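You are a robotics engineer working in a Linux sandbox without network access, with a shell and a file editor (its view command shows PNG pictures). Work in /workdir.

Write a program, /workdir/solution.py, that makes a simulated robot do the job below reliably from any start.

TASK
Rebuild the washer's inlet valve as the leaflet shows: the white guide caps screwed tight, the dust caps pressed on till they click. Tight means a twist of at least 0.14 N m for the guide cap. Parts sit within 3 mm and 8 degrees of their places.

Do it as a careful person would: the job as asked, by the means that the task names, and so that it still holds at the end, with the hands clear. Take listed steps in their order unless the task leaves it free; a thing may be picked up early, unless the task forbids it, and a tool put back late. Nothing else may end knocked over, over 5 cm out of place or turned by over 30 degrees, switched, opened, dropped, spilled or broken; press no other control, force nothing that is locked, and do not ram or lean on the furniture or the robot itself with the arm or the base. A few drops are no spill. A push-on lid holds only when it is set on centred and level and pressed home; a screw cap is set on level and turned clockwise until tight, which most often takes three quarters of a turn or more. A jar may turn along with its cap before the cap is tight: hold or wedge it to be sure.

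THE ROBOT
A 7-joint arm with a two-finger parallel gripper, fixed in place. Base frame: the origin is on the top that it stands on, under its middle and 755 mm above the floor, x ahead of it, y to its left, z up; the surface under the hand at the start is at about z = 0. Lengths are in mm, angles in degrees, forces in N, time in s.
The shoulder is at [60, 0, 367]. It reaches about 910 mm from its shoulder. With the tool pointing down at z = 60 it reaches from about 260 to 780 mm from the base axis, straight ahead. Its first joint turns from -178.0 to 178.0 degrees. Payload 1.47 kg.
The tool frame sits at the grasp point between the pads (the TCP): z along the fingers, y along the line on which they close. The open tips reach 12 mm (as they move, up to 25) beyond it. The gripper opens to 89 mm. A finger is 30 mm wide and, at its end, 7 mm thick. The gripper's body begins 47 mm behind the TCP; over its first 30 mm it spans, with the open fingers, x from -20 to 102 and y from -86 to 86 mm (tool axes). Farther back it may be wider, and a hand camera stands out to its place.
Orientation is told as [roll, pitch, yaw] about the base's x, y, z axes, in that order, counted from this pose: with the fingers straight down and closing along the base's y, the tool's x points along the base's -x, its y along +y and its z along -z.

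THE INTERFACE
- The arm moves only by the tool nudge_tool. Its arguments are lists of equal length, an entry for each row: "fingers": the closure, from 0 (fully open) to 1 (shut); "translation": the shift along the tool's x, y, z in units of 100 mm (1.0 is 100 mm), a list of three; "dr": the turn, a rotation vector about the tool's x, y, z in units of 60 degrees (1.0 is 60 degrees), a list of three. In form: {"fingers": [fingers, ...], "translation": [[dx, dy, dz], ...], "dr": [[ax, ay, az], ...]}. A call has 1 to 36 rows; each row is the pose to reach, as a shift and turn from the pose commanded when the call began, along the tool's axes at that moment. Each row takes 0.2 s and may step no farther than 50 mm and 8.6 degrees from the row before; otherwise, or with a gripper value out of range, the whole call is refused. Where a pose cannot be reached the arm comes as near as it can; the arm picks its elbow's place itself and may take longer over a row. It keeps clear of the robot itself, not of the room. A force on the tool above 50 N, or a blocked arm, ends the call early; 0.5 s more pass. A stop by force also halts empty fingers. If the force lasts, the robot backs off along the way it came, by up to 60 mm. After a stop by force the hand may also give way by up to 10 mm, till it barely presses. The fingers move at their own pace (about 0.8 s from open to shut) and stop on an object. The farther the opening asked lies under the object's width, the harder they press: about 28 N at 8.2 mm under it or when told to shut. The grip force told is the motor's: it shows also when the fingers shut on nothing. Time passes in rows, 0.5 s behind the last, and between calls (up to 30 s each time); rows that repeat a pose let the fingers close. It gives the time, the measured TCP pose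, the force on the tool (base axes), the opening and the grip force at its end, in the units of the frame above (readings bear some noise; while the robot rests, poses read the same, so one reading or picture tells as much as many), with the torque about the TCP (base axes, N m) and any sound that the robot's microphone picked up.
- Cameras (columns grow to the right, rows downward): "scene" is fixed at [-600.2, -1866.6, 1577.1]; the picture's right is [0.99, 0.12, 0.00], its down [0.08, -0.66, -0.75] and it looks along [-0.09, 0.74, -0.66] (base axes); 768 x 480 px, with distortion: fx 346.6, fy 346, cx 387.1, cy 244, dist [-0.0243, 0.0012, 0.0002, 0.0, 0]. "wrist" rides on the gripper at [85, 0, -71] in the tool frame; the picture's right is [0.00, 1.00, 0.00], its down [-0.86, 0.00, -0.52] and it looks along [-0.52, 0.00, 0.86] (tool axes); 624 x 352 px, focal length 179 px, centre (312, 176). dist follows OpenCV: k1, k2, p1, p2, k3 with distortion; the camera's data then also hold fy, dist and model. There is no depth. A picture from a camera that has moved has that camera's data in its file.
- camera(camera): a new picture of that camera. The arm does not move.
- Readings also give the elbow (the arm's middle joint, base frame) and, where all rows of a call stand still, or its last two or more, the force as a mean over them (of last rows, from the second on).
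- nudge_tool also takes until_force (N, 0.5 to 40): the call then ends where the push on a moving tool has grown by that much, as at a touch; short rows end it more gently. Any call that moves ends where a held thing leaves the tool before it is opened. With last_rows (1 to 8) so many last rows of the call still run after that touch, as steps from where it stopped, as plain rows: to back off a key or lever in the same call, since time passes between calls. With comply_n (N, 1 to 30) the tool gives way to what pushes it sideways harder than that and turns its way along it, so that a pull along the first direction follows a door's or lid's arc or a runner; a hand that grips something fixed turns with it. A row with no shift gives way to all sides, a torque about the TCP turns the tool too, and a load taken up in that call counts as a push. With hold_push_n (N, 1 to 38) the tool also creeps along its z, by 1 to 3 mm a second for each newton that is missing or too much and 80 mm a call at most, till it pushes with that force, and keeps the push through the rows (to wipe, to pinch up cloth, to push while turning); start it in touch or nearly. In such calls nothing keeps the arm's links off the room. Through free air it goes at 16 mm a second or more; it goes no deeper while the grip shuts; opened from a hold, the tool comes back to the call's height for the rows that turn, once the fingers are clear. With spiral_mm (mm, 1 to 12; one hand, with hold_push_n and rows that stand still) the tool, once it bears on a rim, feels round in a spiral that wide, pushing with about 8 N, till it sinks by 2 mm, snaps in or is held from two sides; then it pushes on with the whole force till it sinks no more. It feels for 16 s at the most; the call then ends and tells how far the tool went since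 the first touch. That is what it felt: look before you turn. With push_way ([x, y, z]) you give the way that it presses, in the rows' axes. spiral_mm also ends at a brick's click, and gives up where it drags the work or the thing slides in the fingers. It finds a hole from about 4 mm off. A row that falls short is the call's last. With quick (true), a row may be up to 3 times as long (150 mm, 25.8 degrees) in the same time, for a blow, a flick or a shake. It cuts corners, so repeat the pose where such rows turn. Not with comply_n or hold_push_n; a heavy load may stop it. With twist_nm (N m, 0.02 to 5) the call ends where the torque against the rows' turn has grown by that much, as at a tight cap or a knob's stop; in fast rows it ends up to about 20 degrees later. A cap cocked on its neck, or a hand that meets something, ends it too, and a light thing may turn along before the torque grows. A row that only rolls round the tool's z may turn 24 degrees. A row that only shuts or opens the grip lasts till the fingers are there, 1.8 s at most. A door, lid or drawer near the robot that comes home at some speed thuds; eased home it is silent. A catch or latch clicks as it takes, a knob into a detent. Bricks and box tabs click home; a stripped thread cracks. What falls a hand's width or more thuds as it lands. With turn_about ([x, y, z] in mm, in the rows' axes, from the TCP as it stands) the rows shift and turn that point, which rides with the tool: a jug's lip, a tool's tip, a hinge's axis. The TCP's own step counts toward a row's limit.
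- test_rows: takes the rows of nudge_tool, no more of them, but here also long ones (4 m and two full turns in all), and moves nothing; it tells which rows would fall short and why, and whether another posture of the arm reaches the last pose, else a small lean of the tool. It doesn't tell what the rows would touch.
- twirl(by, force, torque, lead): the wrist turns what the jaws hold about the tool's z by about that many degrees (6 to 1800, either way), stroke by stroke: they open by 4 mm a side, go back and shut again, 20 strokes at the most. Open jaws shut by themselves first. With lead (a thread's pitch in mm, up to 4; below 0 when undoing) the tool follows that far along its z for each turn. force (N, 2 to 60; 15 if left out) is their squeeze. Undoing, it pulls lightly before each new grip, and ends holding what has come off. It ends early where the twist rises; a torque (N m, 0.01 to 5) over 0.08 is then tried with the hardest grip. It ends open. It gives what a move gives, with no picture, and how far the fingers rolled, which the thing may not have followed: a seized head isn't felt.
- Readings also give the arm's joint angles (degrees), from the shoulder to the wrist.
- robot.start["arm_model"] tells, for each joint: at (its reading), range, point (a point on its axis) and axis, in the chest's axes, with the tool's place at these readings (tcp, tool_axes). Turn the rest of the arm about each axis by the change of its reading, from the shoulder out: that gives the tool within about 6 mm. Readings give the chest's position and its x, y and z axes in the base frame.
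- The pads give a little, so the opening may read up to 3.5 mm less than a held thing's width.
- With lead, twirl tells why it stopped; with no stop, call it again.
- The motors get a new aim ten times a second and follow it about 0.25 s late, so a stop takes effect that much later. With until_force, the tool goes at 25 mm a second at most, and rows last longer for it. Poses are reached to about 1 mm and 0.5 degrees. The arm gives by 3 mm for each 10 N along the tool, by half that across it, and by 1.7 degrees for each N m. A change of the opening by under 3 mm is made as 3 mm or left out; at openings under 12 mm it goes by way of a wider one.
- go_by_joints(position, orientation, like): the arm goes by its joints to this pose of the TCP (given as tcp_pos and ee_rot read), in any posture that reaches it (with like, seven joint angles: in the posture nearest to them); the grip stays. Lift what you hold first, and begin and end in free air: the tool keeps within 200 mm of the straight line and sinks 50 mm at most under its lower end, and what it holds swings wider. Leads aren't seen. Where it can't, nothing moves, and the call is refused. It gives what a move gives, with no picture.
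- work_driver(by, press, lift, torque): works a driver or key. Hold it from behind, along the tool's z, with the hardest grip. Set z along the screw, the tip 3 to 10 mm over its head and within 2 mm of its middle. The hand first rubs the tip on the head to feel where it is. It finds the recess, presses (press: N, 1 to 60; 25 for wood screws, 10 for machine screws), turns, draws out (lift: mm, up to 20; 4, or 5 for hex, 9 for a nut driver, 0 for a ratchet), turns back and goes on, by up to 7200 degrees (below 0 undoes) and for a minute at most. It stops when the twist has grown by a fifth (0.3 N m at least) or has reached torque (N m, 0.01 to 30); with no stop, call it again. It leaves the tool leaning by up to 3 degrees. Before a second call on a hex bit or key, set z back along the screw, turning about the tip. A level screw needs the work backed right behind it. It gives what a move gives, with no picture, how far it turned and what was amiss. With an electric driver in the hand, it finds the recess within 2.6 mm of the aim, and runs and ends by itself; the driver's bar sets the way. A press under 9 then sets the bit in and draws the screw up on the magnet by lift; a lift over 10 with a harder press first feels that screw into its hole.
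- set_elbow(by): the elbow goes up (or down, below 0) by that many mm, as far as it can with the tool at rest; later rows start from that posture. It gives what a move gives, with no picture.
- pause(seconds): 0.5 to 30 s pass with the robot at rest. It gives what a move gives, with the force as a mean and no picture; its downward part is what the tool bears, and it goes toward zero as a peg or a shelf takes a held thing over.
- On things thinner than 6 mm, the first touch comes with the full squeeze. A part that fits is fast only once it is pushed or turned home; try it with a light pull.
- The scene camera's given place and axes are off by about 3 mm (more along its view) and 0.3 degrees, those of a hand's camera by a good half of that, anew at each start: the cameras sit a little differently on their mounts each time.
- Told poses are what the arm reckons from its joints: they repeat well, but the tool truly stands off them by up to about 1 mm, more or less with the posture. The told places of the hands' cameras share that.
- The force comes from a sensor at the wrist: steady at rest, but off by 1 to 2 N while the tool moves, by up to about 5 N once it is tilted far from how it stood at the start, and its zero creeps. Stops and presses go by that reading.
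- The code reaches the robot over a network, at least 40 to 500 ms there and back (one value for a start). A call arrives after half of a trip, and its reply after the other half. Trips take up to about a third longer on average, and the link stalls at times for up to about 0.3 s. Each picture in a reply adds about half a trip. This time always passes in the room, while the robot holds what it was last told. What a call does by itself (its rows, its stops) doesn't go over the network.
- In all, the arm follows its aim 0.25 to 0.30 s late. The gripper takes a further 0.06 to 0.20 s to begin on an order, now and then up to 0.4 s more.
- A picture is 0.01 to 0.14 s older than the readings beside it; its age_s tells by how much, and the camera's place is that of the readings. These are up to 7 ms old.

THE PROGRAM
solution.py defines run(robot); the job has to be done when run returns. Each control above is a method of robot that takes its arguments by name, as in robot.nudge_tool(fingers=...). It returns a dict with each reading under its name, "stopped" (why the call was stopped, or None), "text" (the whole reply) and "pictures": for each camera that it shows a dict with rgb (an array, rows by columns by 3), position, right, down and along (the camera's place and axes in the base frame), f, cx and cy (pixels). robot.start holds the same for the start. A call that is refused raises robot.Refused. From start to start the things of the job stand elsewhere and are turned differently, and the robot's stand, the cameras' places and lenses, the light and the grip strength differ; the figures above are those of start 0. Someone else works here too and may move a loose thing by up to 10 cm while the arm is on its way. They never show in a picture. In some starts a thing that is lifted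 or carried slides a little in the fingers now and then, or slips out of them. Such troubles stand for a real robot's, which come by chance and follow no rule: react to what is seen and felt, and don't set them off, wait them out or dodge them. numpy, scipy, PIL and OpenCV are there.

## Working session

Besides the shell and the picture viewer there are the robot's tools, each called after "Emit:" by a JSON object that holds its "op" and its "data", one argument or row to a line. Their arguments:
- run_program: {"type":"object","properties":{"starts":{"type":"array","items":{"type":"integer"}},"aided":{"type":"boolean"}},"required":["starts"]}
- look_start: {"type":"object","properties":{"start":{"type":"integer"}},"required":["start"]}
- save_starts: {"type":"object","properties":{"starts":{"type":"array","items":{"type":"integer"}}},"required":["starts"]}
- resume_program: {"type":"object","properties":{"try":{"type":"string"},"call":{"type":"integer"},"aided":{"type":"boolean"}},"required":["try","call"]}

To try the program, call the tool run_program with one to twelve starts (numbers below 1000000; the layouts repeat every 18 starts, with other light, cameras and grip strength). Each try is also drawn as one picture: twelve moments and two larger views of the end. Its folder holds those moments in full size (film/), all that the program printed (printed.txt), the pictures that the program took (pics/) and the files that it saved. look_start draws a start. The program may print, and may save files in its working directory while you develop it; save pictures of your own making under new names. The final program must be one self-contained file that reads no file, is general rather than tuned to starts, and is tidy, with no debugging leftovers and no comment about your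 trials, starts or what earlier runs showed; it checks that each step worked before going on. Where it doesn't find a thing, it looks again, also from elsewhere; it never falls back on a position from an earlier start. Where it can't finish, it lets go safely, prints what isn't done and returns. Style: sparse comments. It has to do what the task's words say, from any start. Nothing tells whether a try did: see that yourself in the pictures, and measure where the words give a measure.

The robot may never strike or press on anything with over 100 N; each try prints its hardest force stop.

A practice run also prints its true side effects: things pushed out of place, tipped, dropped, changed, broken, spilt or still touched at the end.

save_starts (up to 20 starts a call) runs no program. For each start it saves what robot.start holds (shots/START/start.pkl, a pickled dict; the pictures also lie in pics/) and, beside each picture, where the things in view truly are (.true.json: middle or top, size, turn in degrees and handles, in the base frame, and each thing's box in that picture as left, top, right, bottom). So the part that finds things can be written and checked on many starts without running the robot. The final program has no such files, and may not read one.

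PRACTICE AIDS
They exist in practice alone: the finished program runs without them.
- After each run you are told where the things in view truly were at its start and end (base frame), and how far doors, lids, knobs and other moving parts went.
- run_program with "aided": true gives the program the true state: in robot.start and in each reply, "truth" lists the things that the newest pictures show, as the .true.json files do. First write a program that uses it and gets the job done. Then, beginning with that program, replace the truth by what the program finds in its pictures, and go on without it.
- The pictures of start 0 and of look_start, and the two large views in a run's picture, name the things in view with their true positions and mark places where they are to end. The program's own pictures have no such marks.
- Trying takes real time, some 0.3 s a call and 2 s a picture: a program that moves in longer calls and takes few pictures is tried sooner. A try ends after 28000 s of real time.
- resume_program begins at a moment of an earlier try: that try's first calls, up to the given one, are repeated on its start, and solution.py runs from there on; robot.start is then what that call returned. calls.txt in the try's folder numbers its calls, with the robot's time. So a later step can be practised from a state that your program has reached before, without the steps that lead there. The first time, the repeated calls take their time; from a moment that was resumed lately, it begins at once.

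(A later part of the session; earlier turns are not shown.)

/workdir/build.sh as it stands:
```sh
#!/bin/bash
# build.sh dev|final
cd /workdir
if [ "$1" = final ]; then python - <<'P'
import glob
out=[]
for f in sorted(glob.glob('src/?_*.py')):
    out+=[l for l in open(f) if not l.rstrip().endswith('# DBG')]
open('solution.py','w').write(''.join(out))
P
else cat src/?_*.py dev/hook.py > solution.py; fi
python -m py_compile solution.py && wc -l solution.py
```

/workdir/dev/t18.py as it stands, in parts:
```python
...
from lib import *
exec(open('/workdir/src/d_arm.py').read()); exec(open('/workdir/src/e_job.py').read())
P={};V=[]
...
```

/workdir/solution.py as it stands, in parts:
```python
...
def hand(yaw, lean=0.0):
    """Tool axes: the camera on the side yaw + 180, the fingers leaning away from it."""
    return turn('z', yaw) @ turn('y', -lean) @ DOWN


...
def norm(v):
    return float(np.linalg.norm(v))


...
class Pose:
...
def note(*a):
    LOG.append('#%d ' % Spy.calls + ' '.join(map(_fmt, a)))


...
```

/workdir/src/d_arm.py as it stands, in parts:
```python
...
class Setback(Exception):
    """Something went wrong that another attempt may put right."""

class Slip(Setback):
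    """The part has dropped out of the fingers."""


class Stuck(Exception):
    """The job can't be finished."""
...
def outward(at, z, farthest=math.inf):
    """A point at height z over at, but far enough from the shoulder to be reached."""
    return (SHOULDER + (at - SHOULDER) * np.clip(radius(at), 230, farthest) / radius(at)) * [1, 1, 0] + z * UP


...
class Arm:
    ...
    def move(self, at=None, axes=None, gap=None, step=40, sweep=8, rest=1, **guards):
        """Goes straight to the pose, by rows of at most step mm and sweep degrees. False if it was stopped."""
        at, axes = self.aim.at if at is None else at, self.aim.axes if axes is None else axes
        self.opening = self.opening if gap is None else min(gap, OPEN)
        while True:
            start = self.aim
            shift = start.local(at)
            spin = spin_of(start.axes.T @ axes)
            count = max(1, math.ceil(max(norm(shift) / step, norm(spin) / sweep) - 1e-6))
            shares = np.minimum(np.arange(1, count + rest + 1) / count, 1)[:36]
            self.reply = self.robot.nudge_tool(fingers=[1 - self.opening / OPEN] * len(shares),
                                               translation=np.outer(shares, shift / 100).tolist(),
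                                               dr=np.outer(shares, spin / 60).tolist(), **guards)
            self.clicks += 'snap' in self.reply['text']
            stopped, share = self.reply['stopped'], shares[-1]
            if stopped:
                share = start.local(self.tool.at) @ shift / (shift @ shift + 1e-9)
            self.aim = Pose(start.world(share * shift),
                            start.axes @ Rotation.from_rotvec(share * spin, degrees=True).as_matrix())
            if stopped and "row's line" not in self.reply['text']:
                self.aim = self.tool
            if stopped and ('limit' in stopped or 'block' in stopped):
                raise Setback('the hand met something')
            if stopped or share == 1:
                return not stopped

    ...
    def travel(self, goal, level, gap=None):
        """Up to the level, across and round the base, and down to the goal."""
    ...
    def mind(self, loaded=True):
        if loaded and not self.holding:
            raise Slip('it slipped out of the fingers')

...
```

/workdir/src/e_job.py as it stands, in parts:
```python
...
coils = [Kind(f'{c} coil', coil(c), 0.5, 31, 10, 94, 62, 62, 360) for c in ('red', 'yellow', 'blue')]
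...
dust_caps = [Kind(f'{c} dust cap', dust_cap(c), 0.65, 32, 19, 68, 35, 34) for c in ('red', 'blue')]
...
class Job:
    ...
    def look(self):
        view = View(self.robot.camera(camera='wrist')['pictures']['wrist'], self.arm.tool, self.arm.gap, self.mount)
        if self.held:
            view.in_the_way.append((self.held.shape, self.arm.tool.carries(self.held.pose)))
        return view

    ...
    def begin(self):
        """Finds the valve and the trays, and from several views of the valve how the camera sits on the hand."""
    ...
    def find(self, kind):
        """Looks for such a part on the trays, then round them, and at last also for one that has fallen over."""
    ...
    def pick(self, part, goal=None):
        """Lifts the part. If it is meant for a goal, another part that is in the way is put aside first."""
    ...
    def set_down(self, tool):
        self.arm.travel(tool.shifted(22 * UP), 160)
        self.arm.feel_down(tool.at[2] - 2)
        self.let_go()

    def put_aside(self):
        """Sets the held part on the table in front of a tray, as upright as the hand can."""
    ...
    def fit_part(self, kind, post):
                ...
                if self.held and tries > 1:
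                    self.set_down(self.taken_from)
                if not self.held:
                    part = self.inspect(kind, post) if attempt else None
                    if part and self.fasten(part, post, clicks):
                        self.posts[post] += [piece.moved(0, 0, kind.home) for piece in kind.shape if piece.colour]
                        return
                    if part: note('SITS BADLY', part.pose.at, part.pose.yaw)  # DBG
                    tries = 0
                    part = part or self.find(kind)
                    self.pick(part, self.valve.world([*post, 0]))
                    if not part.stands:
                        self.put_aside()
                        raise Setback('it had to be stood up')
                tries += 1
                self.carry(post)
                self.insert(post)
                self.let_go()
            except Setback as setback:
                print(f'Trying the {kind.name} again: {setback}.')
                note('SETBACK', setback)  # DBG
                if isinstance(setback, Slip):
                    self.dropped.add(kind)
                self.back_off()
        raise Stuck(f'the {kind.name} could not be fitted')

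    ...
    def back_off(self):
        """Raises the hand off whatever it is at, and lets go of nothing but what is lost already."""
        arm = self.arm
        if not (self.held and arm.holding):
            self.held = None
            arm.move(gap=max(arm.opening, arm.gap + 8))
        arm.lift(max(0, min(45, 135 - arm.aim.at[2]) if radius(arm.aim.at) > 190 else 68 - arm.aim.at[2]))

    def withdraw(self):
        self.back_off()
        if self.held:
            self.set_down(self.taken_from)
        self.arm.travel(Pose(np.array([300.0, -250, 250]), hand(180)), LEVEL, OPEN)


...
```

```bash
cd /workdir && python - <<'P'
s=open('src/e_job.py').read()
s=s.replace('''                    tries = 0
                    part = part or self.find(kind)
''','''                    tries, part = math.inf, part or self.find(kind)
''')
s=s.replace('''                        raise Setback('it had to be stood up')
''','''                        raise Setback('it had to be stood up')
                    tries = 0
''')
s=s.replace('''                if isinstance(setback, Slip):
                    self.dropped.add(kind)
                self.back_off()
''','''                self.back_off()
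''')
s=s.replace('''        if not (self.held and arm.holding):
            self.held = None
''','''        if self.held and not arm.holding:
            self.dropped.add(self.held.kind)
            self.held = None
        if not self.held:
''')
open('src/e_job.py','w').write(s)
s=open('src/d_arm.py').read()
s=s.replace('''class Slip(Setback):
    """The part has dropped out of the fingers."""


''','').replace("raise Slip(","raise Setback(")
open('src/d_arm.py','w').write(s)
P
cat > dev/drop.py <<'P'


def _drop_test(robot):
    job = Job(robot); arm = job.arm
    job.begin()
    rng = np.random.default_rng(int(abs(job.valve.at[0] * 977)))
    kinds = KINDS(rng); res = []
    for kind in kinds:
        note('=====', kind.name)
        try:
            part = job.find(kind); job.pick(part, job.valve.at)
        except (Setback, Stuck) as e:
            note('SETBACK first', e); job.back_off()
            if job.held: job.set_down(job.taken_from)
            continue
        others = [(kind, p.middle) for p in job.stock if p.kind is kind and p.score > 0.6] * 4
        at = outward(arm.aim.at, 135); at[:2] += rng.uniform(-25, 25, 2)
        arm.travel(Pose(at, hand(180 + rng.uniform(-60, 60), rng.uniform(-50, -35) if norm(at) > 450 else rng.uniform(25, 35))), 135)
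        arm.move(arm.aim.at + np.r_[rng.uniform(-30, 30, 2), 0], gap=60, step=15, rest=3)
        arm.move(rest=6)
        job.back_off()
        out = 'never'
        for n in range(7):
            try:
                if job.held: job.set_down(job.taken_from)
                job.misses += others
                try: part = job.find(kind)
                finally: job.misses = [m for m in job.misses if not any(m is o for o in others)]
                note('FOUND', part.middle, part.pose.axes[:, 2], part.score)
                job.pick(part, job.valve.at)
                if part.stands:
                    job.look(); job.set_down(job.taken_from); out = n; break
                job.look(); job.put_aside()
            except Setback as e:
                note('SETBACK', e); job.back_off()
            except Stuck as e:
                note('STUCK', e); job.back_off(); out = 'stuck'; break
        job.dropped.clear()
        res.append((kind.name, out))
    job.withdraw()
    print(res)


KINDS = lambda rng: [dust_caps[rng.integers(2)], guide_cap, coils[rng.integers(3)], [diaphragm, screen][rng.integers(2)]]
_run = _drop_test
P
./build.sh dev; cat dev/drop.py >> solution.py
```

```text
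1291 solution.py
```

Emit:
{"op": "run_program", "data": {
  "starts": [27,28,29,30],
  "aided": true
}}

```text
start 27: the program ran to its end; ended at 1981 s after 546 calls; force stops 0; side effects: none; picture: runs/013_start27/film.png
truly, at the start (base frame, mm): inlet valve body middle [289.0, -290.0, 28.0], turned -89.0 degrees; valve diaphragm middle [230.0, 60.0, 13.0], turned -90.0 degrees; steel plunger middle [290.0, 60.0, 20.0], turned -90.0 degrees; red solenoid coil middle [347.0, -595.0, 19.0], turned -90.0 degrees; valve diaphragm middle [230.0, -5.0, 13.0], turned -90.0 degrees; steel plunger middle [290.0, -5.0, 20.0], turned -90.0 degrees; yellow solenoid coil middle [347.0, -660.0, 19.0], turned -90.0 degrees; valve diaphragm middle [230.0, -70.0, 13.0], turned -90.0 degrees; steel plunger middle [290.0, -70.0, 20.0], turned -90.0 degrees; blue solenoid coil middle [347.0, -530.0, 19.0], turned -90.0 degrees; inlet screen middle [285.0, -560.0, 16.0], turned -90.0 degrees; inlet screen middle [285.0, -630.0, 16.0], turned -90.0 degrees; guide cap middle [350.0, 65.0, 35.0], turned -90.0 degrees; guide cap middle [350.0, -5.0, 35.0], turned -90.0 degrees; guide cap middle [350.0, -75.0, 35.0], turned -90.0 degrees; red dust cap middle [228.0, -630.0, 25.0], turned -90.0 degrees
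truly, at the end (base frame, mm): inlet valve body middle [289.0, -290.0, 28.0], turned -89.0 degrees; valve diaphragm middle [230.0, 60.0, 13.0], turned -90.0 degrees; steel plunger middle [290.0, 60.0, 20.0], turned -90.0 degrees; red solenoid coil middle [347.0, -596.0, 19.0], turned -93.0 degrees; valve diaphragm middle [230.0, -5.0, 13.0], turned -90.0 degrees; steel plunger middle [290.0, -5.0, 20.0], turned -90.0 degrees; yellow solenoid coil middle [347.0, -660.0, 19.0], turned -90.0 degrees; valve diaphragm middle [230.0, -70.0, 13.0], turned -90.0 degrees; steel plunger middle [290.0, -70.0, 20.0], turned -90.0 degrees; blue solenoid coil middle [361.0, -568.0, 19.0], turned -146.0 degrees; inlet screen middle [307.0, -516.0, 16.0], turned 31.0 degrees; inlet screen middle [285.0, -630.0, 16.0], turned -90.0 degrees; guide cap middle [281.0, 310.0, 19.0], turned 117.0 degrees; guide cap middle [350.0, -5.0, 35.0], turned -90.0 degrees; guide cap middle [350.0, -75.0, 35.0], turned -90.0 degrees; red dust cap middle [228.0, -630.0, 25.0], turned -90.0 degrees
[('blue dust cap', 1), ('guide cap', 'never'), ('blue coil', 0), ('screen', 0)]
t 1980.9 calls 546 ['#67 ASIDE [443.00 114.00 0.00] [-0.00 60.00 90.00] [29.80 -60]', '#154 SETBACK it is out of reach', '#201 SETBACK it is not where it was seen', '#252 SETBACK the fingers did not get hold of it', '#299 SETBACK it is not where it was seen', '#346 SETBACK it is not where it was seen']

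start 28: the program ran to its end; ended at 739 s after 316 calls; force stops 0; side effects: none; picture: runs/013_start28/film.png
truly, at the start (base frame, mm): inlet valve body middle [232.0, -297.0, 28.0], turned -90.0 degrees; valve diaphragm middle [180.0, 60.0, 13.0], turned -90.0 degrees; steel plunger middle [240.0, 60.0, 20.0], turned -90.0 degrees; red solenoid coil middle [297.0, -595.0, 19.0], turned -90.0 degrees; valve diaphragm middle [180.0, -5.0, 13.0], turned -90.0 degrees; steel plunger middle [240.0, -5.0, 20.0], turned -90.0 degrees; yellow solenoid coil middle [297.0, -660.0, 19.0], turned -90.0 degrees; valve diaphragm middle [180.0, -70.0, 13.0], turned -90.0 degrees; steel plunger middle [240.0, -70.0, 20.0], turned -90.0 degrees; blue solenoid coil middle [297.0, -530.0, 19.0], turned -90.0 degrees; inlet screen middle [235.0, -560.0, 16.0], turned -90.0 degrees; inlet screen middle [235.0, -630.0, 16.0], turned -90.0 degrees; guide cap middle [300.0, 65.0, 35.0], turned -90.0 degrees; guide cap middle [300.0, -5.0, 35.0], turned -90.0 degrees; guide cap middle [300.0, -75.0, 35.0], turned -90.0 degrees; red dust cap middle [178.0, -630.0, 25.0], turned -90.0 degrees
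truly, at the end (base frame, mm): inlet valve body middle [232.0, -297.0, 28.0], turned -90.0 degrees; valve diaphragm middle [412.0, 87.0, 9.0], turned 98.0 degrees; steel plunger middle [240.0, 60.0, 20.0], turned -90.0 degrees; red solenoid coil middle [297.0, -595.0, 19.0], turned -90.0 degrees; valve diaphragm middle [180.0, -5.0, 13.0], turned -90.0 degrees; steel plunger middle [240.0, -5.0, 20.0], turned -90.0 degrees; yellow solenoid coil middle [297.0, -660.0, 19.0], turned -90.0 degrees; valve diaphragm middle [180.0, -70.0, 13.0], turned -90.0 degrees; steel plunger middle [240.0, -70.0, 20.0], turned -90.0 degrees; blue solenoid coil middle [339.0, -562.0, 23.0], turned -129.0 degrees; inlet screen middle [235.0, -560.0, 16.0], turned -90.0 degrees; inlet screen middle [235.0, -630.0, 16.0], turned -90.0 degrees; guide cap middle [279.0, 43.0, 35.0], turned -79.0 degrees; guide cap middle [300.0, -5.0, 35.0], turned -90.0 degrees; guide cap middle [300.0, -75.0, 35.0], turned -90.0 degrees; red dust cap middle [171.0, -617.0, 25.0], turned -44.0 degrees
[('red dust cap', 0), ('guide cap', 0), ('blue coil', 0), ('diaphragm', 'never')]
t 738.8 calls 316 ['#214 SETBACK it is not where it was seen', '#233 SETBACK it is not where it was seen', '#248 SETBACK it is not where it was seen', '#263 SETBACK it is not where it was seen', '#274 SETBACK it is not where it was seen', '#285 SETBACK it is not where it was seen']

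start 29: the program ran to its end; ended at 1069 s after 427 calls; force stops 0; side effects: none; picture: runs/013_start29/film.png
truly, at the start (base frame, mm): inlet valve body middle [290.0, -282.0, 28.0], turned -92.0 degrees; red solenoid coil middle [347.0, -595.0, 19.0], turned -90.0 degrees; yellow solenoid coil middle [347.0, -660.0, 19.0], turned -90.0 degrees; blue solenoid coil middle [347.0, -530.0, 19.0], turned -90.0 degrees; guide cap middle [350.0, 65.0, 35.0], turned -90.0 degrees; guide cap middle [350.0, -5.0, 35.0], turned -90.0 degrees; guide cap middle [350.0, -75.0, 35.0], turned -90.0 degrees; red dust cap middle [228.0, -630.0, 25.0], turned -90.0 degrees; blue dust cap middle [228.0, -560.0, 25.0], turned -90.0 degrees; inlet valve leaflet middle [540.0, -300.0, 133.0], turned -90.0 degrees; sparkling water jug middle [630.0, 70.0, 65.0], turned 0.0 degrees; green parts tray middle [290.0, -5.0, 8.0], turned -90.0 degrees
truly, at the end (base frame, mm): inlet valve body middle [290.0, -282.0, 28.0], turned -92.0 degrees; valve diaphragm middle [230.0, 60.0, 13.0], turned -90.0 degrees; steel plunger middle [290.0, 60.0, 20.0], turned -90.0 degrees; red solenoid coil middle [347.0, -595.0, 19.0], turned -90.0 degrees; valve diaphragm middle [230.0, -5.0, 13.0], turned -90.0 degrees; steel plunger middle [290.0, -5.0, 20.0], turned -90.0 degrees; yellow solenoid coil middle [385.0, -666.0, 23.0], turned -89.0 degrees; valve diaphragm middle [230.0, -70.0, 13.0], turned -90.0 degrees; steel plunger middle [290.0, -70.0, 20.0], turned -90.0 degrees; blue solenoid coil middle [347.0, -530.0, 19.0], turned -90.0 degrees; inlet screen middle [285.0, -560.0, 16.0], turned -90.0 degrees; inlet screen middle [320.0, -669.0, 12.0], turned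 -113.0 degrees; guide cap middle [354.0, 82.0, 35.0], turned -106.0 degrees; guide cap middle [350.0, -5.0, 35.0], turned -90.0 degrees; guide cap middle [350.0, -75.0, 35.0], turned -90.0 degrees; red dust cap middle [442.0, 114.0, 20.0], turned 20.0 degrees
[('red dust cap', 3), ('guide cap', 0), ('yellow coil', 'stuck'), ('screen', 'never')]
t 1069.0 calls 427 ['#71 ASIDE [443.00 114.00 0.00] [-0.00 60.00 90.00] [15.00 -60]', '#96 ASIDE [443.00 114.00 0.00] [-0.00 60.00 90.00] [89.90 -60]', '#120 ASIDE [443.00 114.00 0.00] [0.00 60.00 135.00] [0.12 -60]', '#233 SETBACK it is out of reach', '#248 SETBACK it is out of reach', '#263 SETBACK it is out of reach']

start 30: the program ran to its end; ended at 1725 s after 459 calls; force stops 0; side effects: none; picture: runs/013_start30/film.png
truly, at the start (base frame, mm): inlet valve body middle [294.0, -227.0, 28.0], turned -91.0 degrees; valve diaphragm middle [230.0, 110.0, 13.0], turned -90.0 degrees; steel plunger middle [290.0, 110.0, 20.0], turned -90.0 degrees; red solenoid coil middle [347.0, -545.0, 19.0], turned -90.0 degrees; valve diaphragm middle [230.0, 45.0, 13.0], turned -90.0 degrees; steel plunger middle [290.0, 45.0, 20.0], turned -90.0 degrees; yellow solenoid coil middle [347.0, -610.0, 19.0], turned -90.0 degrees; valve diaphragm middle [230.0, -20.0, 13.0], turned -90.0 degrees; blue solenoid coil middle [347.0, -480.0, 19.0], turned -90.0 degrees; inlet screen middle [285.0, -510.0, 16.0], turned -90.0 degrees; inlet screen middle [285.0, -580.0, 16.0], turned -90.0 degrees; guide cap middle [350.0, 115.0, 35.0], turned -90.0 degrees; guide cap middle [350.0, 45.0, 35.0], turned -90.0 degrees; guide cap middle [350.0, -25.0, 35.0], turned -90.0 degrees; red dust cap middle [228.0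, -580.0, 25.0], turned -90.0 degrees; blue dust cap middle [228.0, -510.0, 25.0], turned -90.0 degrees
truly, at the end (base frame, mm): inlet valve body middle [294.0, -227.0, 28.0], turned -91.0 degrees; valve diaphragm middle [230.0, 110.0, 13.0], turned -90.0 degrees; steel plunger middle [289.0, 110.0, 20.0], turned -90.0 degrees; red solenoid coil middle [347.0, -545.0, 19.0], turned -90.0 degrees; valve diaphragm middle [230.0, 45.0, 13.0], turned -90.0 degrees; steel plunger middle [290.0, 45.0, 20.0], turned -90.0 degrees; yellow solenoid coil middle [354.0, -630.0, 19.0], turned -74.0 degrees; valve diaphragm middle [230.0, -20.0, 13.0], turned -90.0 degrees; steel plunger middle [290.0, -20.0, 20.0], turned -90.0 degrees; blue solenoid coil middle [347.0, -480.0, 19.0], turned -90.0 degrees; inlet screen middle [285.0, -510.0, 16.0], turned -90.0 degrees; inlet screen middle [322.0, -583.0, 12.0], turned -100.0 degrees; guide cap middle [320.0, 100.0, 39.0], turned -124.0 degrees; guide cap middle [350.0, 45.0, 35.0], turned -90.0 degrees; guide cap middle [350.0, -25.0, 35.0], turned -90.0 degrees; red dust cap middle [228.0, -580.0, 25.0], turned -90.0 degrees
[('guide cap', 'never'), ('yellow coil', 0), ('screen', 'never')]
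t 1724.6 calls 459 ['#35 SETBACK first it is not where it was seen', '#101 SETBACK it is not where it was seen', '#111 SETBACK it is not where it was seen', '#160 SETBACK the fingers did not get hold of it', '#204 SETBACK it is not where it was seen', '#249 SETBACK it is not where it was seen']
```

```bash
cd /workdir; ls; cat build.sh; wc -l src/*; cat src/a_head.py src/b_shapes.py
```

```text
__pycache__
build.sh
dev
pics
runs
shots
solution.py
src
start0
v
#!/bin/bash
# build.sh dev|final
cd /workdir
if [ "$1" = final ]; then python - <<'P'
import glob
out=[]
for f in sorted(glob.glob('src/?_*.py')):
    out+=[l for l in open(f) if not l.rstrip().endswith('# DBG')]
open('solution.py','w').write(''.join(out))
P
else cat src/?_*.py dev/hook.py > solution.py; fi
python -m py_compile solution.py && wc -l solution.py
   45 src/a_head.py
  188 src/b_shapes.py
  172 src/c_vision.py
  169 src/d_arm.py
  664 src/e_job.py
 1238 total
"""Rebuilds the washer's inlet valve from the parts on the two trays, guided by the wrist camera."""
import math
from dataclasses import dataclass, replace
from itertools import product

import cv2
import numpy as np
from scipy.ndimage import maximum_filter, uniform_filter1d
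from scipy.optimize import least_squares
from scipy.spatial.transform import Rotation

UP = np.array([0.0, 0.0, 1.0])
DOWN = np.diag([-1.0, 1.0, -1.0])


def turn(axis, degrees):
    return Rotation.from_euler(axis, degrees, degrees=True).as_matrix()


def hand(yaw, lean=0.0):
    """Tool axes: the camera on the side yaw + 180, the fingers leaning away from it."""
    return turn('z', yaw) @ turn('y', -lean) @ DOWN


def angles(axes):
    return Rotation.from_matrix(axes @ DOWN).as_euler('xyz', degrees=True)


def spin_of(axes):
    return Rotation.from_matrix(axes).as_rotvec(degrees=True)


def wrap(angle, period=360.0):
    return (angle + period / 2) % period - period / 2


def norm(v):
    return float(np.linalg.norm(v))


def tip(gap):
    """How far the finger tips reach beyond the TCP."""
    return math.sqrt(55 ** 2 - (gap / 2 - 8.9) ** 2) - 30.04


# ---------------------------------------------------------------- shapes

@dataclass(frozen=True)
class Round:
    """An upright cylinder, with openings of radius hole (top) and bore (bottom)."""
    r: float
    lo: float
    hi: float
    colour: str
    hole: float = 0.0
    bore: float = 0.0
    face: str = ''
    rim_only: bool = False
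    x: float = 0.0
    y: float = 0.0

    def moved(self, x, y, z):
        return replace(self, x=self.x + x, y=self.y + y, lo=self.lo + z, hi=self.hi + z)

    @property
    def top(self):
        return self.hi

    def ring(self, r, z, t):
        return np.c_[self.x + r * np.cos(t), self.y + r * np.sin(t), z + 0 * t]

    def edges(self, eye, pitch):
        circles = [(self.r, self.hi), (self.hole, self.hi)]
        if not self.rim_only:
            circles += [(self.r, self.lo), (self.bore, self.lo)]
        for r, z in circles:
            if r:
                t = np.linspace(0, 2 * np.pi, max(10, int(2 * np.pi * r / pitch)), endpoint=False)
                yield self.ring(r, z, t), np.c_[-np.sin(t), np.cos(t), 0 * t]
        away = math.hypot(eye[0] - self.x, eye[1] - self.y)
        if away > 1.2 * self.r and not self.rim_only:
            z = np.arange(self.lo + pitch / 2, self.hi, pitch)
            for side in (-1, 1):
                t = math.atan2(eye[1] - self.y, eye[0] - self.x) + side * math.acos(self.r / away)
                yield self.ring(self.r, z, t + 0 * z), np.tile(UP, (len(z), 1))

    def faces(self):
        t = np.linspace(0, 2 * np.pi, 12, endpoint=False)
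        up = np.tile(UP, (12, 1))
        yield self.ring((self.hole + self.r) / 2, self.hi, t), up, self.face or self.colour
        if not self.rim_only:
            yield self.ring((self.bore + self.r) / 2, self.lo, t), -up, self.face or self.colour
            t = np.linspace(0, 6 * np.pi, 40, endpoint=False)
            z = self.lo + (self.hi - self.lo) * np.linspace(0.2, 0.8, 40)
            yield self.ring(self.r, z, t), np.c_[np.cos(t), np.sin(t), 0 * t], self.colour

    def hides(self, eye, rays):
        o = eye[:2] - [self.x, self.y]
        a, b = (rays[:, :2] ** 2).sum(1) + 1e-9, rays[:, :2] @ o

        def within(r):
            root = np.sqrt(np.maximum(b * b - a * (o @ o - r * r), 0))
            return (-b - root) / a, (-b + root) / a

        slab = (np.array([[self.lo + 0.3], [self.hi - 0.3]]) - eye[2]) / rays[:, 2]
        enter, leave = within(self.r - 0.3)
        enter = np.maximum(np.maximum(enter, slab.min(0)), 0)
        leave = np.minimum(np.minimum(leave, slab.max(0)), 1)
        first, last = within(min(self.hole, self.bore) + 0.3)
        return (leave > enter) & ((first > enter) | (last < leave))


@dataclass(frozen=True)
class Block:
    lo: tuple
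    hi: tuple
    colour: str = ''
    rim_only: bool = False

    def moved(self, x, y, z):
        return replace(self, lo=tuple(np.add(self.lo, (x, y, z))), hi=tuple(np.add(self.hi, (x, y, z))))

    @property
    def top(self):
        return self.hi[2]

    def edges(self, eye, pitch):
        for k in range(3):
            run = np.arange(self.lo[k] + pitch / 2, self.hi[k], pitch * (3 if self.rim_only else 1))
            for a in (self.lo, self.hi):
                for b in (self.lo, self.hi):
                    points = np.empty((len(run), 3))
                    points[:, k], points[:, k - 1], points[:, k - 2] = run, a[k - 1], b[k - 2]
                    if self.rim_only:
                        points = points[points[:, 2] == self.hi[2]]
                    yield points, np.tile(np.eye(3)[k], (len(points), 1))

    def faces(self):
        middle, size = np.add(self.lo, self.hi) / 2, np.subtract(self.hi, self.lo)
        spread = np.array([[1, 1, 1], [1, -1, -1], [-1, 1, -1], [-1, -1, 1]]) * size / 4
        for out in np.r_[np.eye(3), -np.eye(3)] if self.colour else ():
            yield middle + out * size / 2 + spread * (out == 0), np.tile(out, (4, 1)), self.colour

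    def hides(self, eye, rays):
        a, b = (np.add(self.lo, 0.3) - eye) / rays, (np.subtract(self.hi, 0.3) - eye) / rays
        return np.minimum(np.maximum(a, b).min(1), 1) > np.maximum(np.minimum(a, b).max(1), 0)


@dataclass
class Pose:
    at: np.ndarray
    axes: np.ndarray

    @property
    def yaw(self):
        return math.degrees(math.atan2(self.axes[1, 0], self.axes[0, 0]))

    def world(self, points):
        return np.asarray(points, float) @ self.axes.T + self.at

    def local(self, points):
        return (np.asarray(points, float) - self.at) @ self.axes

    def carries(self, own):
        return Pose(self.world(own.at), self.axes @ own.axes)

    def holds(self, pose):
        return Pose(self.local(pose.at), self.axes.T @ pose.axes)

    def shifted(self, by, yaw=0.0):
        return Pose(self.at + by, turn('z', yaw) @ self.axes)


def upright(x, y, z, yaw=0.0):
    return Pose(np.array([x, y, z], float), turn('z', yaw))


def hidden(shape, pose, eye, points):
    rays = (points - eye) @ pose.axes + 1e-7
    return np.any([piece.hides(pose.local(eye), rays) for piece in shape], axis=0)


def rims(shape, pose):
    """Points along all edges of the shape."""
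    return pose.world(np.concatenate([points for piece in shape for points, _ in piece.edges((999, 0, 0), 3)]))


def finger_blocks(gap):
    """Pad, rib, knuckle and linkage of both fingers, in the tool's frame."""
    return [Block((-width, min(y), -60), (width, max(y), tip(gap) - front))
            for width, thick, front in ((15, 7, 0), (8, 13.5, 11), (18, 16, 38), (18, 45, 52))
            for y in ((gap / 2, gap / 2 + thick), (-gap / 2, -gap / 2 - thick))]


def clearance(tool, gap, points):
    """The least distance between the hand and the points."""
    points = tool.local(points)
    return min(np.linalg.norm(np.maximum(np.maximum(block.lo - points, points - block.hi), 0), axis=1).min()
               for block in finger_blocks(gap) + PALM)


def lowest(tool, gap):
    """The height of the hand's lowest corner."""
    return min(tool.world(list(product(*zip(block.lo, block.hi))))[:, 2].min() for block in finger_blocks(gap) + PALM)


def coil(colour):
    return [Round(15.6, 0, 27.9, colour, 8.5, 8.5, 'steel'), Round(8.5, 0, 27.8, colour, 7, 7, rim_only=True),
            Block((-8.8, 12, 8.5), (8.8, 19, 18.5), colour),
            Block((-4.8, 19, 10.5), (-4.2, 24, 16.5)), Block((4.2, 19, 10.5), (4.8, 24, 16.5))]


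def dust_cap(colour):
    return [Round(15.8, 0, 37.4, colour, bore=13.4)]


LENS = (85, 0, -71)
PALM = [Block((-40, -86, -160), (40, 86, -47)), Block((40, -50, -130), (104, 50, -60)),
        Block((-50, -50, -330), (50, 50, -160))]
DIAPHRAGM = [Round(10, 1.2, 2.9, 'black'), Round(7, 2.9, 15.7, 'white', 4.4)]
PLUNGER = [Round(4.2, 0, 29, 'steel')]
HOLDER = Round(8.7, 0, 11.4, 'green', 4.9, 4.9)
GUIDE_CAP = [Round(19.2, 0.5, 28, 'white', bore=15.5), Round(6.6, 28, 60, 'white')]
SCREEN = [Round(8.9, 1, 8.7, 'steel'), Block((-5.9, -1.4, 8.7), (5.9, 1.4, 21.3), 'black')]

SEATS = [(-64, -20), (0, -20), (64, -20)]
INLETS = [(-36, 45), (36, 45)]
SEAT = Round(15, 20, 45.3, 'ivory', 10.4, 10.4, rim_only=True)
INLET = Round(13, 20, 56, 'ivory', 9.4, 9.4, rim_only=True)
PLATE = Block((-99.3, -67.5, 0), (99.3, 67.5, 8.5), rim_only=True)
TRAY = Block((-108, -108, 0), (108, 108, 12), rim_only=True)
```

```bash
cd /workdir; cat src/c_vision.py src/d_arm.py
```

```text
# ---------------------------------------------------------------- vision

TINTS = {'steel': (0.03, -0.02), 'ivory': (0.10, -0.20), 'green': (-0.40, -0.42), 'wood': (0.52, -0.38),
         'red': (1.00, -0.10), 'yellow': (0.16, -1.00), 'blue': (-0.65, 0.48)}


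def sample(image, uv):
    uv = uv.astype(np.float32)
    return cv2.remap(image, uv[..., 0], uv[..., 1], cv2.INTER_LINEAR, borderMode=cv2.BORDER_REPLICATE)


class View:
    """A wrist picture, prepared for matching shapes against its edges and colours."""

    def __init__(self, picture, tool, gap, mount):
        self.told = Pose(np.array(picture['position'], float), Rotation.from_matrix(
            np.array([picture['right'], picture['down'], picture['along']], float).T).as_matrix())
        self.f, self.centre = picture['f'], np.array([picture['cx'], picture['cy']]) - 0.5
        self.remount(mount)
        self.in_the_way = [(finger_blocks(gap - 0.6) + [Block((-87, -110, -150), (30, 110, -45))], tool)]

        rgb = picture['rgb'].astype(np.float32)
        self.size = np.array(rgb.shape[1::-1])
        rgb = cv2.GaussianBlur(rgb, (0, 0), 0.6)
        grey = rgb.mean(2)
        level = cv2.GaussianBlur(grey, (0, 0), 5)[..., None] + 25
        gy, gx = (g / level for g in np.gradient(rgb, axis=(0, 1)))
        self.tensor = np.dstack([(gx * gx).mean(2), (gx * gy).mean(2), (gy * gy).mean(2)])
        self.rgb, self.level = rgb, level[..., 0]
        tint = np.log((rgb[..., ::2] + 8) / (rgb[..., 1:2] + 8))
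        far = np.array([((tint - np.float32(t)) ** 2).sum(2) for t in TINTS.values()])
        near = np.exp((far.min(0) - far) / 0.06)
        self.colour = dict(zip(TINTS, near / near.sum(0)))
        plain = self.colour['steel'] + self.colour['ivory']
        bright = (grey + 8) / (cv2.GaussianBlur(grey, (0, 0), 9) + 8)
        self.colour.update(steel=plain, ivory=plain * np.clip(4 * bright - 3, 0, 1),
                           white=plain * np.clip(3 * bright - 1.7, 0, 1), black=np.clip(3.8 - 4 * bright, 0, 1))

    def remount(self, mount):
        self.camera = Pose(self.told.world(mount[:3]),
                           self.told.axes @ Rotation.from_rotvec(mount[3:], degrees=True).as_matrix())

    def project(self, points):
        q = self.camera.local(points)
        return self.centre + self.f * q[..., :2] / np.maximum(q[..., 2:], 1)

    def grain(self, point):
        """The size of a pixel at this point."""
        return max(self.camera.local(point)[2], 60) / self.f

    def sees(self, points):
        uv = self.project(points)
        seen = ((uv > 3) & (uv < self.size - 4)).all(1)
        for shape, pose in self.in_the_way:
            seen &= ~hidden(shape, pose, self.camera.at, points)
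        return seen

    def tint(self, colour, points):
        """How much of this colour is seen, as a mean over each row of points."""
        return sample(self.colour[colour], self.project(points)).mean(1)

    def floor(self, colour, xs, ys, z):
        """How much of this colour is seen on a level grid."""
        grid = np.stack(np.meshgrid(xs, ys, [z], indexing='ij'), -1)[:, :, 0]
        return sample(self.colour[colour], self.project(grid)) * self.sees(grid.reshape(-1, 3)).reshape(len(xs), -1)

    def outline(self, shape, pose, pitch):
        """The edge points that face the camera, their normals in the picture, and which of them are in view."""
        eye = self.camera.at
        points, along = map(np.concatenate, zip(*(e for piece in shape for e in piece.edges(pose.local(eye), pitch))))
        points, along = pose.world(points), along @ pose.axes.T
        front = ~hidden(shape, pose, eye, points)
        points, along = points[front], along[front]
        normals = (self.project(points + 0.1 * along) - self.project(points))[:, ::-1] * [-1, 1]
        return points, normals / (np.linalg.norm(normals, axis=1, keepdims=True) + 1e-9), self.sees(points)

    def skin(self, shape, pose):
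        """Surface points in view, by their colour."""
        eye, found = self.camera.at, {}
        for points, out, colour in (face for piece in shape for face in piece.faces()):
            points = pose.world(points)
            facing = (out @ pose.axes.T) @ (eye - pose.at) > 0.3 * norm(eye - pose.at)
            found.setdefault(colour, []).append(points[facing])
        for colour, points in found.items():
            points = np.concatenate(points)
            points = points[~hidden(shape, pose, eye, points) & self.sees(points)]
            if len(points) > 2:
                yield colour, points

    def match(self, shape, pose, shifts=np.zeros((1, 3)), tinted=True):
        """How well the shape fits the picture at each shift from the pose, from 0 to 1."""
        size = sum(piece.r for piece in shape if isinstance(piece, Round))
        points, n, seen = self.outline(shape, pose, max(1.5 * self.grain(pose.at), min(size / 10, 3)))
        if seen.sum() < np.clip(0.4 * len(seen), 8, 60):
            return np.zeros(len(shifts))
        points, n = points[seen], n[seen]
        tensor = sample(self.tensor, self.project(points + shifts[:, None]))
        across = np.maximum((tensor * np.c_[n[:, 0] ** 2, 2 * n[:, 0] * n[:, 1], n[:, 1] ** 2]).sum(2), 0)
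        total = tensor[..., 0] + tensor[..., 2]
        edge = ((2 * across - total) / (total + 1e-5) * np.sqrt(total) / (np.sqrt(total) + 0.04)).mean(1)
        tints = [self.tint(colour, spots + shifts[:, None]) for colour, spots in self.skin(shape, pose) if tinted]
        return np.maximum(edge, 0) * np.prod(np.add(tints, 0.15) / 1.15, axis=0) ** (1 / max(len(tints), 1))

    def scan(self, shape, pose, reach, step):
        """The match on a level grid round the pose: the grid's x, its y, and the matches."""
        xs, ys = (np.arange(-r, r + step / 2, step) for r in np.broadcast_to(reach, 2))
        scores = np.zeros((len(xs), len(ys)))
        for i in np.array_split(np.arange(len(xs)), math.ceil(len(xs) * step / 42)):
            for j in np.array_split(np.arange(len(ys)), math.ceil(len(ys) * step / 42)):
                grid = np.stack(np.meshgrid(xs[i], ys[j], 0.0, indexing='ij'), -1).reshape(-1, 3)
                middle = grid.mean(0)
                scores[np.ix_(i, j)] = self.match(shape, pose.shifted(middle), grid - middle).reshape(len(i), -1)
        return pose.at[0] + xs, pose.at[1] + ys, scores

    def edges_near(self, shape, pose, reach):
        """For points of the outline: the point, its normal, the edge found within reach pixels, and a weight."""
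        points, n, seen = self.outline(shape, pose, 1.2 * self.grain(pose.at))
        points, n = points[seen], n[seen]
        if not len(points):
            return points, n, n, np.zeros(0)
        uv = self.project(points)
        t = np.arange(-reach - 0.75, reach + 0.8, 0.25)
        line = cv2.remap(self.rgb, *np.float32(uv[:, None] + n[:, None] * t[:, None]).transpose(2, 0, 1), cv2.INTER_CUBIC)
        slope, t = np.linalg.norm(line[:, 4:] - line[:, :-4], axis=2), t[2:-2]
        a, b, c = slope[:, :-2], slope[:, 1:-1], slope[:, 2:]
        peaks = b * (b >= a) * (b > c)
        k = (peaks * np.exp(-0.5 * (t[1:-1] / reach) ** 2)).argmax(1)
        a, b, c, peak = (m[np.arange(len(k)), k] for m in (a, b, c, peaks))
        offset = t[k + 1] + 0.125 * np.clip((a - c) / np.minimum(a - 2 * b + c, -1e-6), -2, 2)
        strength = peak / sample(self.level, uv[None])[0]
        return points, n, uv + n * offset[:, None], np.clip(strength / 0.15 - 0.25, 0, 1)


def fit(views, shape, place, x, slack, reaches=(1.5, 1.25, 1.0)):
    """Adjusts x, within about slack, until the shape at place(x) lies on the edges in the views."""
    start = x = np.array(x, float)
    for reach in reaches:
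        pose = place(x)
        seen = [view.edges_near(shape, pose, reach) for view in views]
        own = [pose.local(points) for points, *_ in seen]

        def misses(x):
            now = place(x)
            return np.concatenate([((view.project(now.world(points)) - uv) * n).sum(1) * weight
                                   for view, points, (_, n, uv, weight) in zip(views, own, seen)]
                                  + [0.3 * (x - start) / slack])

        x = least_squares(misses, x, loss='cauchy', f_scale=0.35).x
    return x


def settle(view, shape, pose, turns=False):
    """The pose, shifted on the level (and turned) to lie on the edges nearby."""
    def place(x):
        return pose.shifted([x[0], x[1], 0], x[2] * turns)

    return place(fit([view], shape, place, [0, 0, 0], [3, 3, 6]))


def locate(view, shape, pose, reach, step=0.6):
    """The best pose of the shape within reach of this one on the level, and its match."""
    xs, ys, scores = view.scan(shape, pose, reach, step)
    i, j = np.unravel_index(scores.argmax(), scores.shape)
    return settle(view, shape, Pose(np.array([xs[i], ys[j], pose.at[2]]), pose.axes)), scores[i, j]


def peaks(xs, ys, scores, apart, least):
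    size = 2 * int(apart / (xs[1] - xs[0])) + 1
    i, j = np.nonzero((scores == maximum_filter(scores, size)) & (scores > least))
    return sorted(zip(scores[i, j], xs[i], ys[j]), reverse=True)


# ---------------------------------------------------------------- arm

OPEN = 88.8
SHOULDER = np.array([60.0, 0.0, 0.0])


class Setback(Exception):
    """Something went wrong that another attempt may put right."""


class Stuck(Exception):
    """The job can't be finished."""


def radius(at):
    return norm((at - SHOULDER)[:2])


def bearing(at):
    return math.degrees(math.atan2(at[1], at[0] - SHOULDER[0]))


def wrist_angle(tool):
    """About where the last joint stands in this pose."""
    return wrap(180 + bearing(tool.at) - angles(tool.axes)[2])


def outward(at, z, farthest=math.inf):
    """A point at height z over at, but far enough from the shoulder to be reached."""
    return (SHOULDER + (at - SHOULDER) * np.clip(radius(at), 230, farthest) / radius(at)) * [1, 1, 0] + z * UP


def lean_for(*places):
    """Close to its base the arm only reaches with the fingers leaning toward it."""
    return float(np.clip(0.14 * (250 - min(map(radius, places))), 0, 16))


class Arm:
    """Moves by nudges, and keeps count of the commanded pose that they start from."""

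    def __init__(self, robot):
        self.robot, self.reply = robot, robot.start
        self.aim, self.opening = self.tool, min(self.gap, OPEN)
        self.clicks = 0

    @property
    def tool(self):
        axes = Rotation.from_euler('xyz', self.reply['ee_rot'], degrees=True).as_matrix() @ DOWN
        return Pose(np.array(self.reply['tcp_pos'], float), axes)

    @property
    def gap(self):
        return self.reply['finger_gap']

    @property
    def force(self):
        return np.array(self.reply['force'], float)

    @property
    def joints(self):
        return self.reply['joint angles']

    @property
    def holding(self):
        return self.reply['finger_force'] > 1 and self.gap > 1.2

    def move(self, at=None, axes=None, gap=None, step=40, sweep=8, rest=1, **guards):
        """Goes straight to the pose, by rows of at most step mm and sweep degrees. False if it was stopped."""
        at, axes = self.aim.at if at is None else at, self.aim.axes if axes is None else axes
        self.opening = self.opening if gap is None else min(gap, OPEN)
        while True:
            start = self.aim
            shift = start.local(at)
            spin = spin_of(start.axes.T @ axes)
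            count = max(1, math.ceil(max(norm(shift) / step, norm(spin) / sweep) - 1e-6))
            shares = np.minimum(np.arange(1, count + rest + 1) / count, 1)[:36]
            self.reply = self.robot.nudge_tool(fingers=[1 - self.opening / OPEN] * len(shares),
                                               translation=np.outer(shares, shift / 100).tolist(),
                                               dr=np.outer(shares, spin / 60).tolist(), **guards)
            self.clicks += 'snap' in self.reply['text']
            stopped, share = self.reply['stopped'], shares[-1]
            if stopped:
                share = start.local(self.tool.at) @ shift / (shift @ shift + 1e-9)
            self.aim = Pose(start.world(share * shift),
                            start.axes @ Rotation.from_rotvec(share * spin, degrees=True).as_matrix())
            if stopped and "row's line" not in self.reply['text']:
                self.aim = self.tool
            if stopped and ('limit' in stopped or 'block' in stopped):
                raise Setback('the hand met something')
            if stopped or share == 1:
                return not stopped

    def lift(self, by, step=15, **guards):
        return self.move(self.aim.at + by * UP, step=step, rest=0, **guards)

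    def feel_down(self, to, step=1.2):
        """Goes down to this height, unless it touches something on the way. True if it did."""
        return not self.move(np.r_[self.aim.at[:2], to], step=step, rest=0, until_force=3.5)

    def bear_down(self):
        """Presses down with 5 to 25 N."""
        for _ in range(8):
            if not 5 < self.force[2] < 25:
                self.move(self.aim.at + (0.5 if self.force[2] > 5 else -0.8) * UP)

    def roll(self, by, sink=0.0, sweep=24, **guards):
        """Rolls round the tool's z (clockwise from above), sinking by that many mm a turn."""
        parts = max(1, math.ceil(abs(by) / 170))
        return all(self.move(self.aim.at - sink * by / parts / 360 * UP, self.aim.axes @ turn('z', by / parts),
                             sweep=sweep, rest=0, **guards) for _ in range(parts))

    def travel(self, goal, level, gap=None):
        """Up to the level, across and round the base, and down to the goal."""
        loaded, over = self.holding, outward(goal.at, max(level, goal.at[2]))
        legs = [outward(self.aim.at, level)] if self.aim.at[2] < level - 1 else []
        line = np.linspace((legs or [self.aim.at])[0], over, 6)[1:-1]
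        for at in legs + [outward(at, at[2]) for at in line if radius(at) < 215]:
            self.move(at, step=25, rest=0)
            self.mind(loaded)
        if abs(wrist_angle(self.aim) + wrap(wrist_angle(goal) - wrist_angle(self.aim))) > 180:
            self.roll(-self.joints[6])
        self.move(over, goal.axes, gap, step=30, rest=0)
        self.mind(loaded)
        self.go(goal)

    def mind(self, loaded=True):
        if loaded and not self.holding:
            raise Setback('it slipped out of the fingers')

    def go(self, goal):
        """Goes to the pose, warily if that is low down, and makes up for what the count has drifted."""
        loaded, guard = self.holding, {'until_force': 10} if goal.at[2] < min(self.aim.at[2] - 3, 130) else {}
        there = self.move(goal.at, goal.axes, step=20, **guard)
        if there and norm(self.tool.at - goal.at) > 1.3:
            self.aim = self.tool
            self.move(goal.at, goal.axes)
        self.mind(loaded)
        if not there:
            raise Setback('the hand met something')

    def reaches(self, goal):
        """Whether the arm gets down to this pose from above."""
        unwound = Pose(self.aim.at, self.aim.axes @ turn('z', -self.joints[6]))
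        rows = [self.aim.holds(pose) for pose in (unwound, Pose(outward(goal.at, 135), goal.axes), goal)]
        text = self.robot.test_rows(fingers=[0] * len(rows), translation=[(row.at / 100).tolist() for row in rows],
                                    dr=[(spin_of(row.axes) / 60).tolist() for row in rows])['text']
        note('reaches', goal.at, angles(goal.axes), text[:300])  # DBG
        return abs(wrist_angle(goal)) < 165 and 'short' not in text

    def unfold(self, goal):
        """Goes to the pose by the joints, with the elbow on top; this also sets the count right."""
        if abs(self.joints[2]) > 50 and self.aim.at[2] < 240:
            high = Pose(outward(self.aim.at, 250) + [20, 0, 0], self.aim.axes)
            self.move(high.at)
            self.by_joints(high)
            self.go(goal)
        else:
            self.by_joints(goal)

    def by_joints(self, goal):
        try:
            self.reply = self.robot.go_by_joints(position=goal.at.tolist(), orientation=angles(goal.axes).tolist(),
                                                 like=[bearing(goal.at), 0, 0, 150, 0, 35, wrist_angle(goal)])
            self.aim = self.tool if self.reply['stopped'] else goal
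        except self.robot.Refused:
            note('refused', goal.at)  # DBG
            self.go(goal)
```

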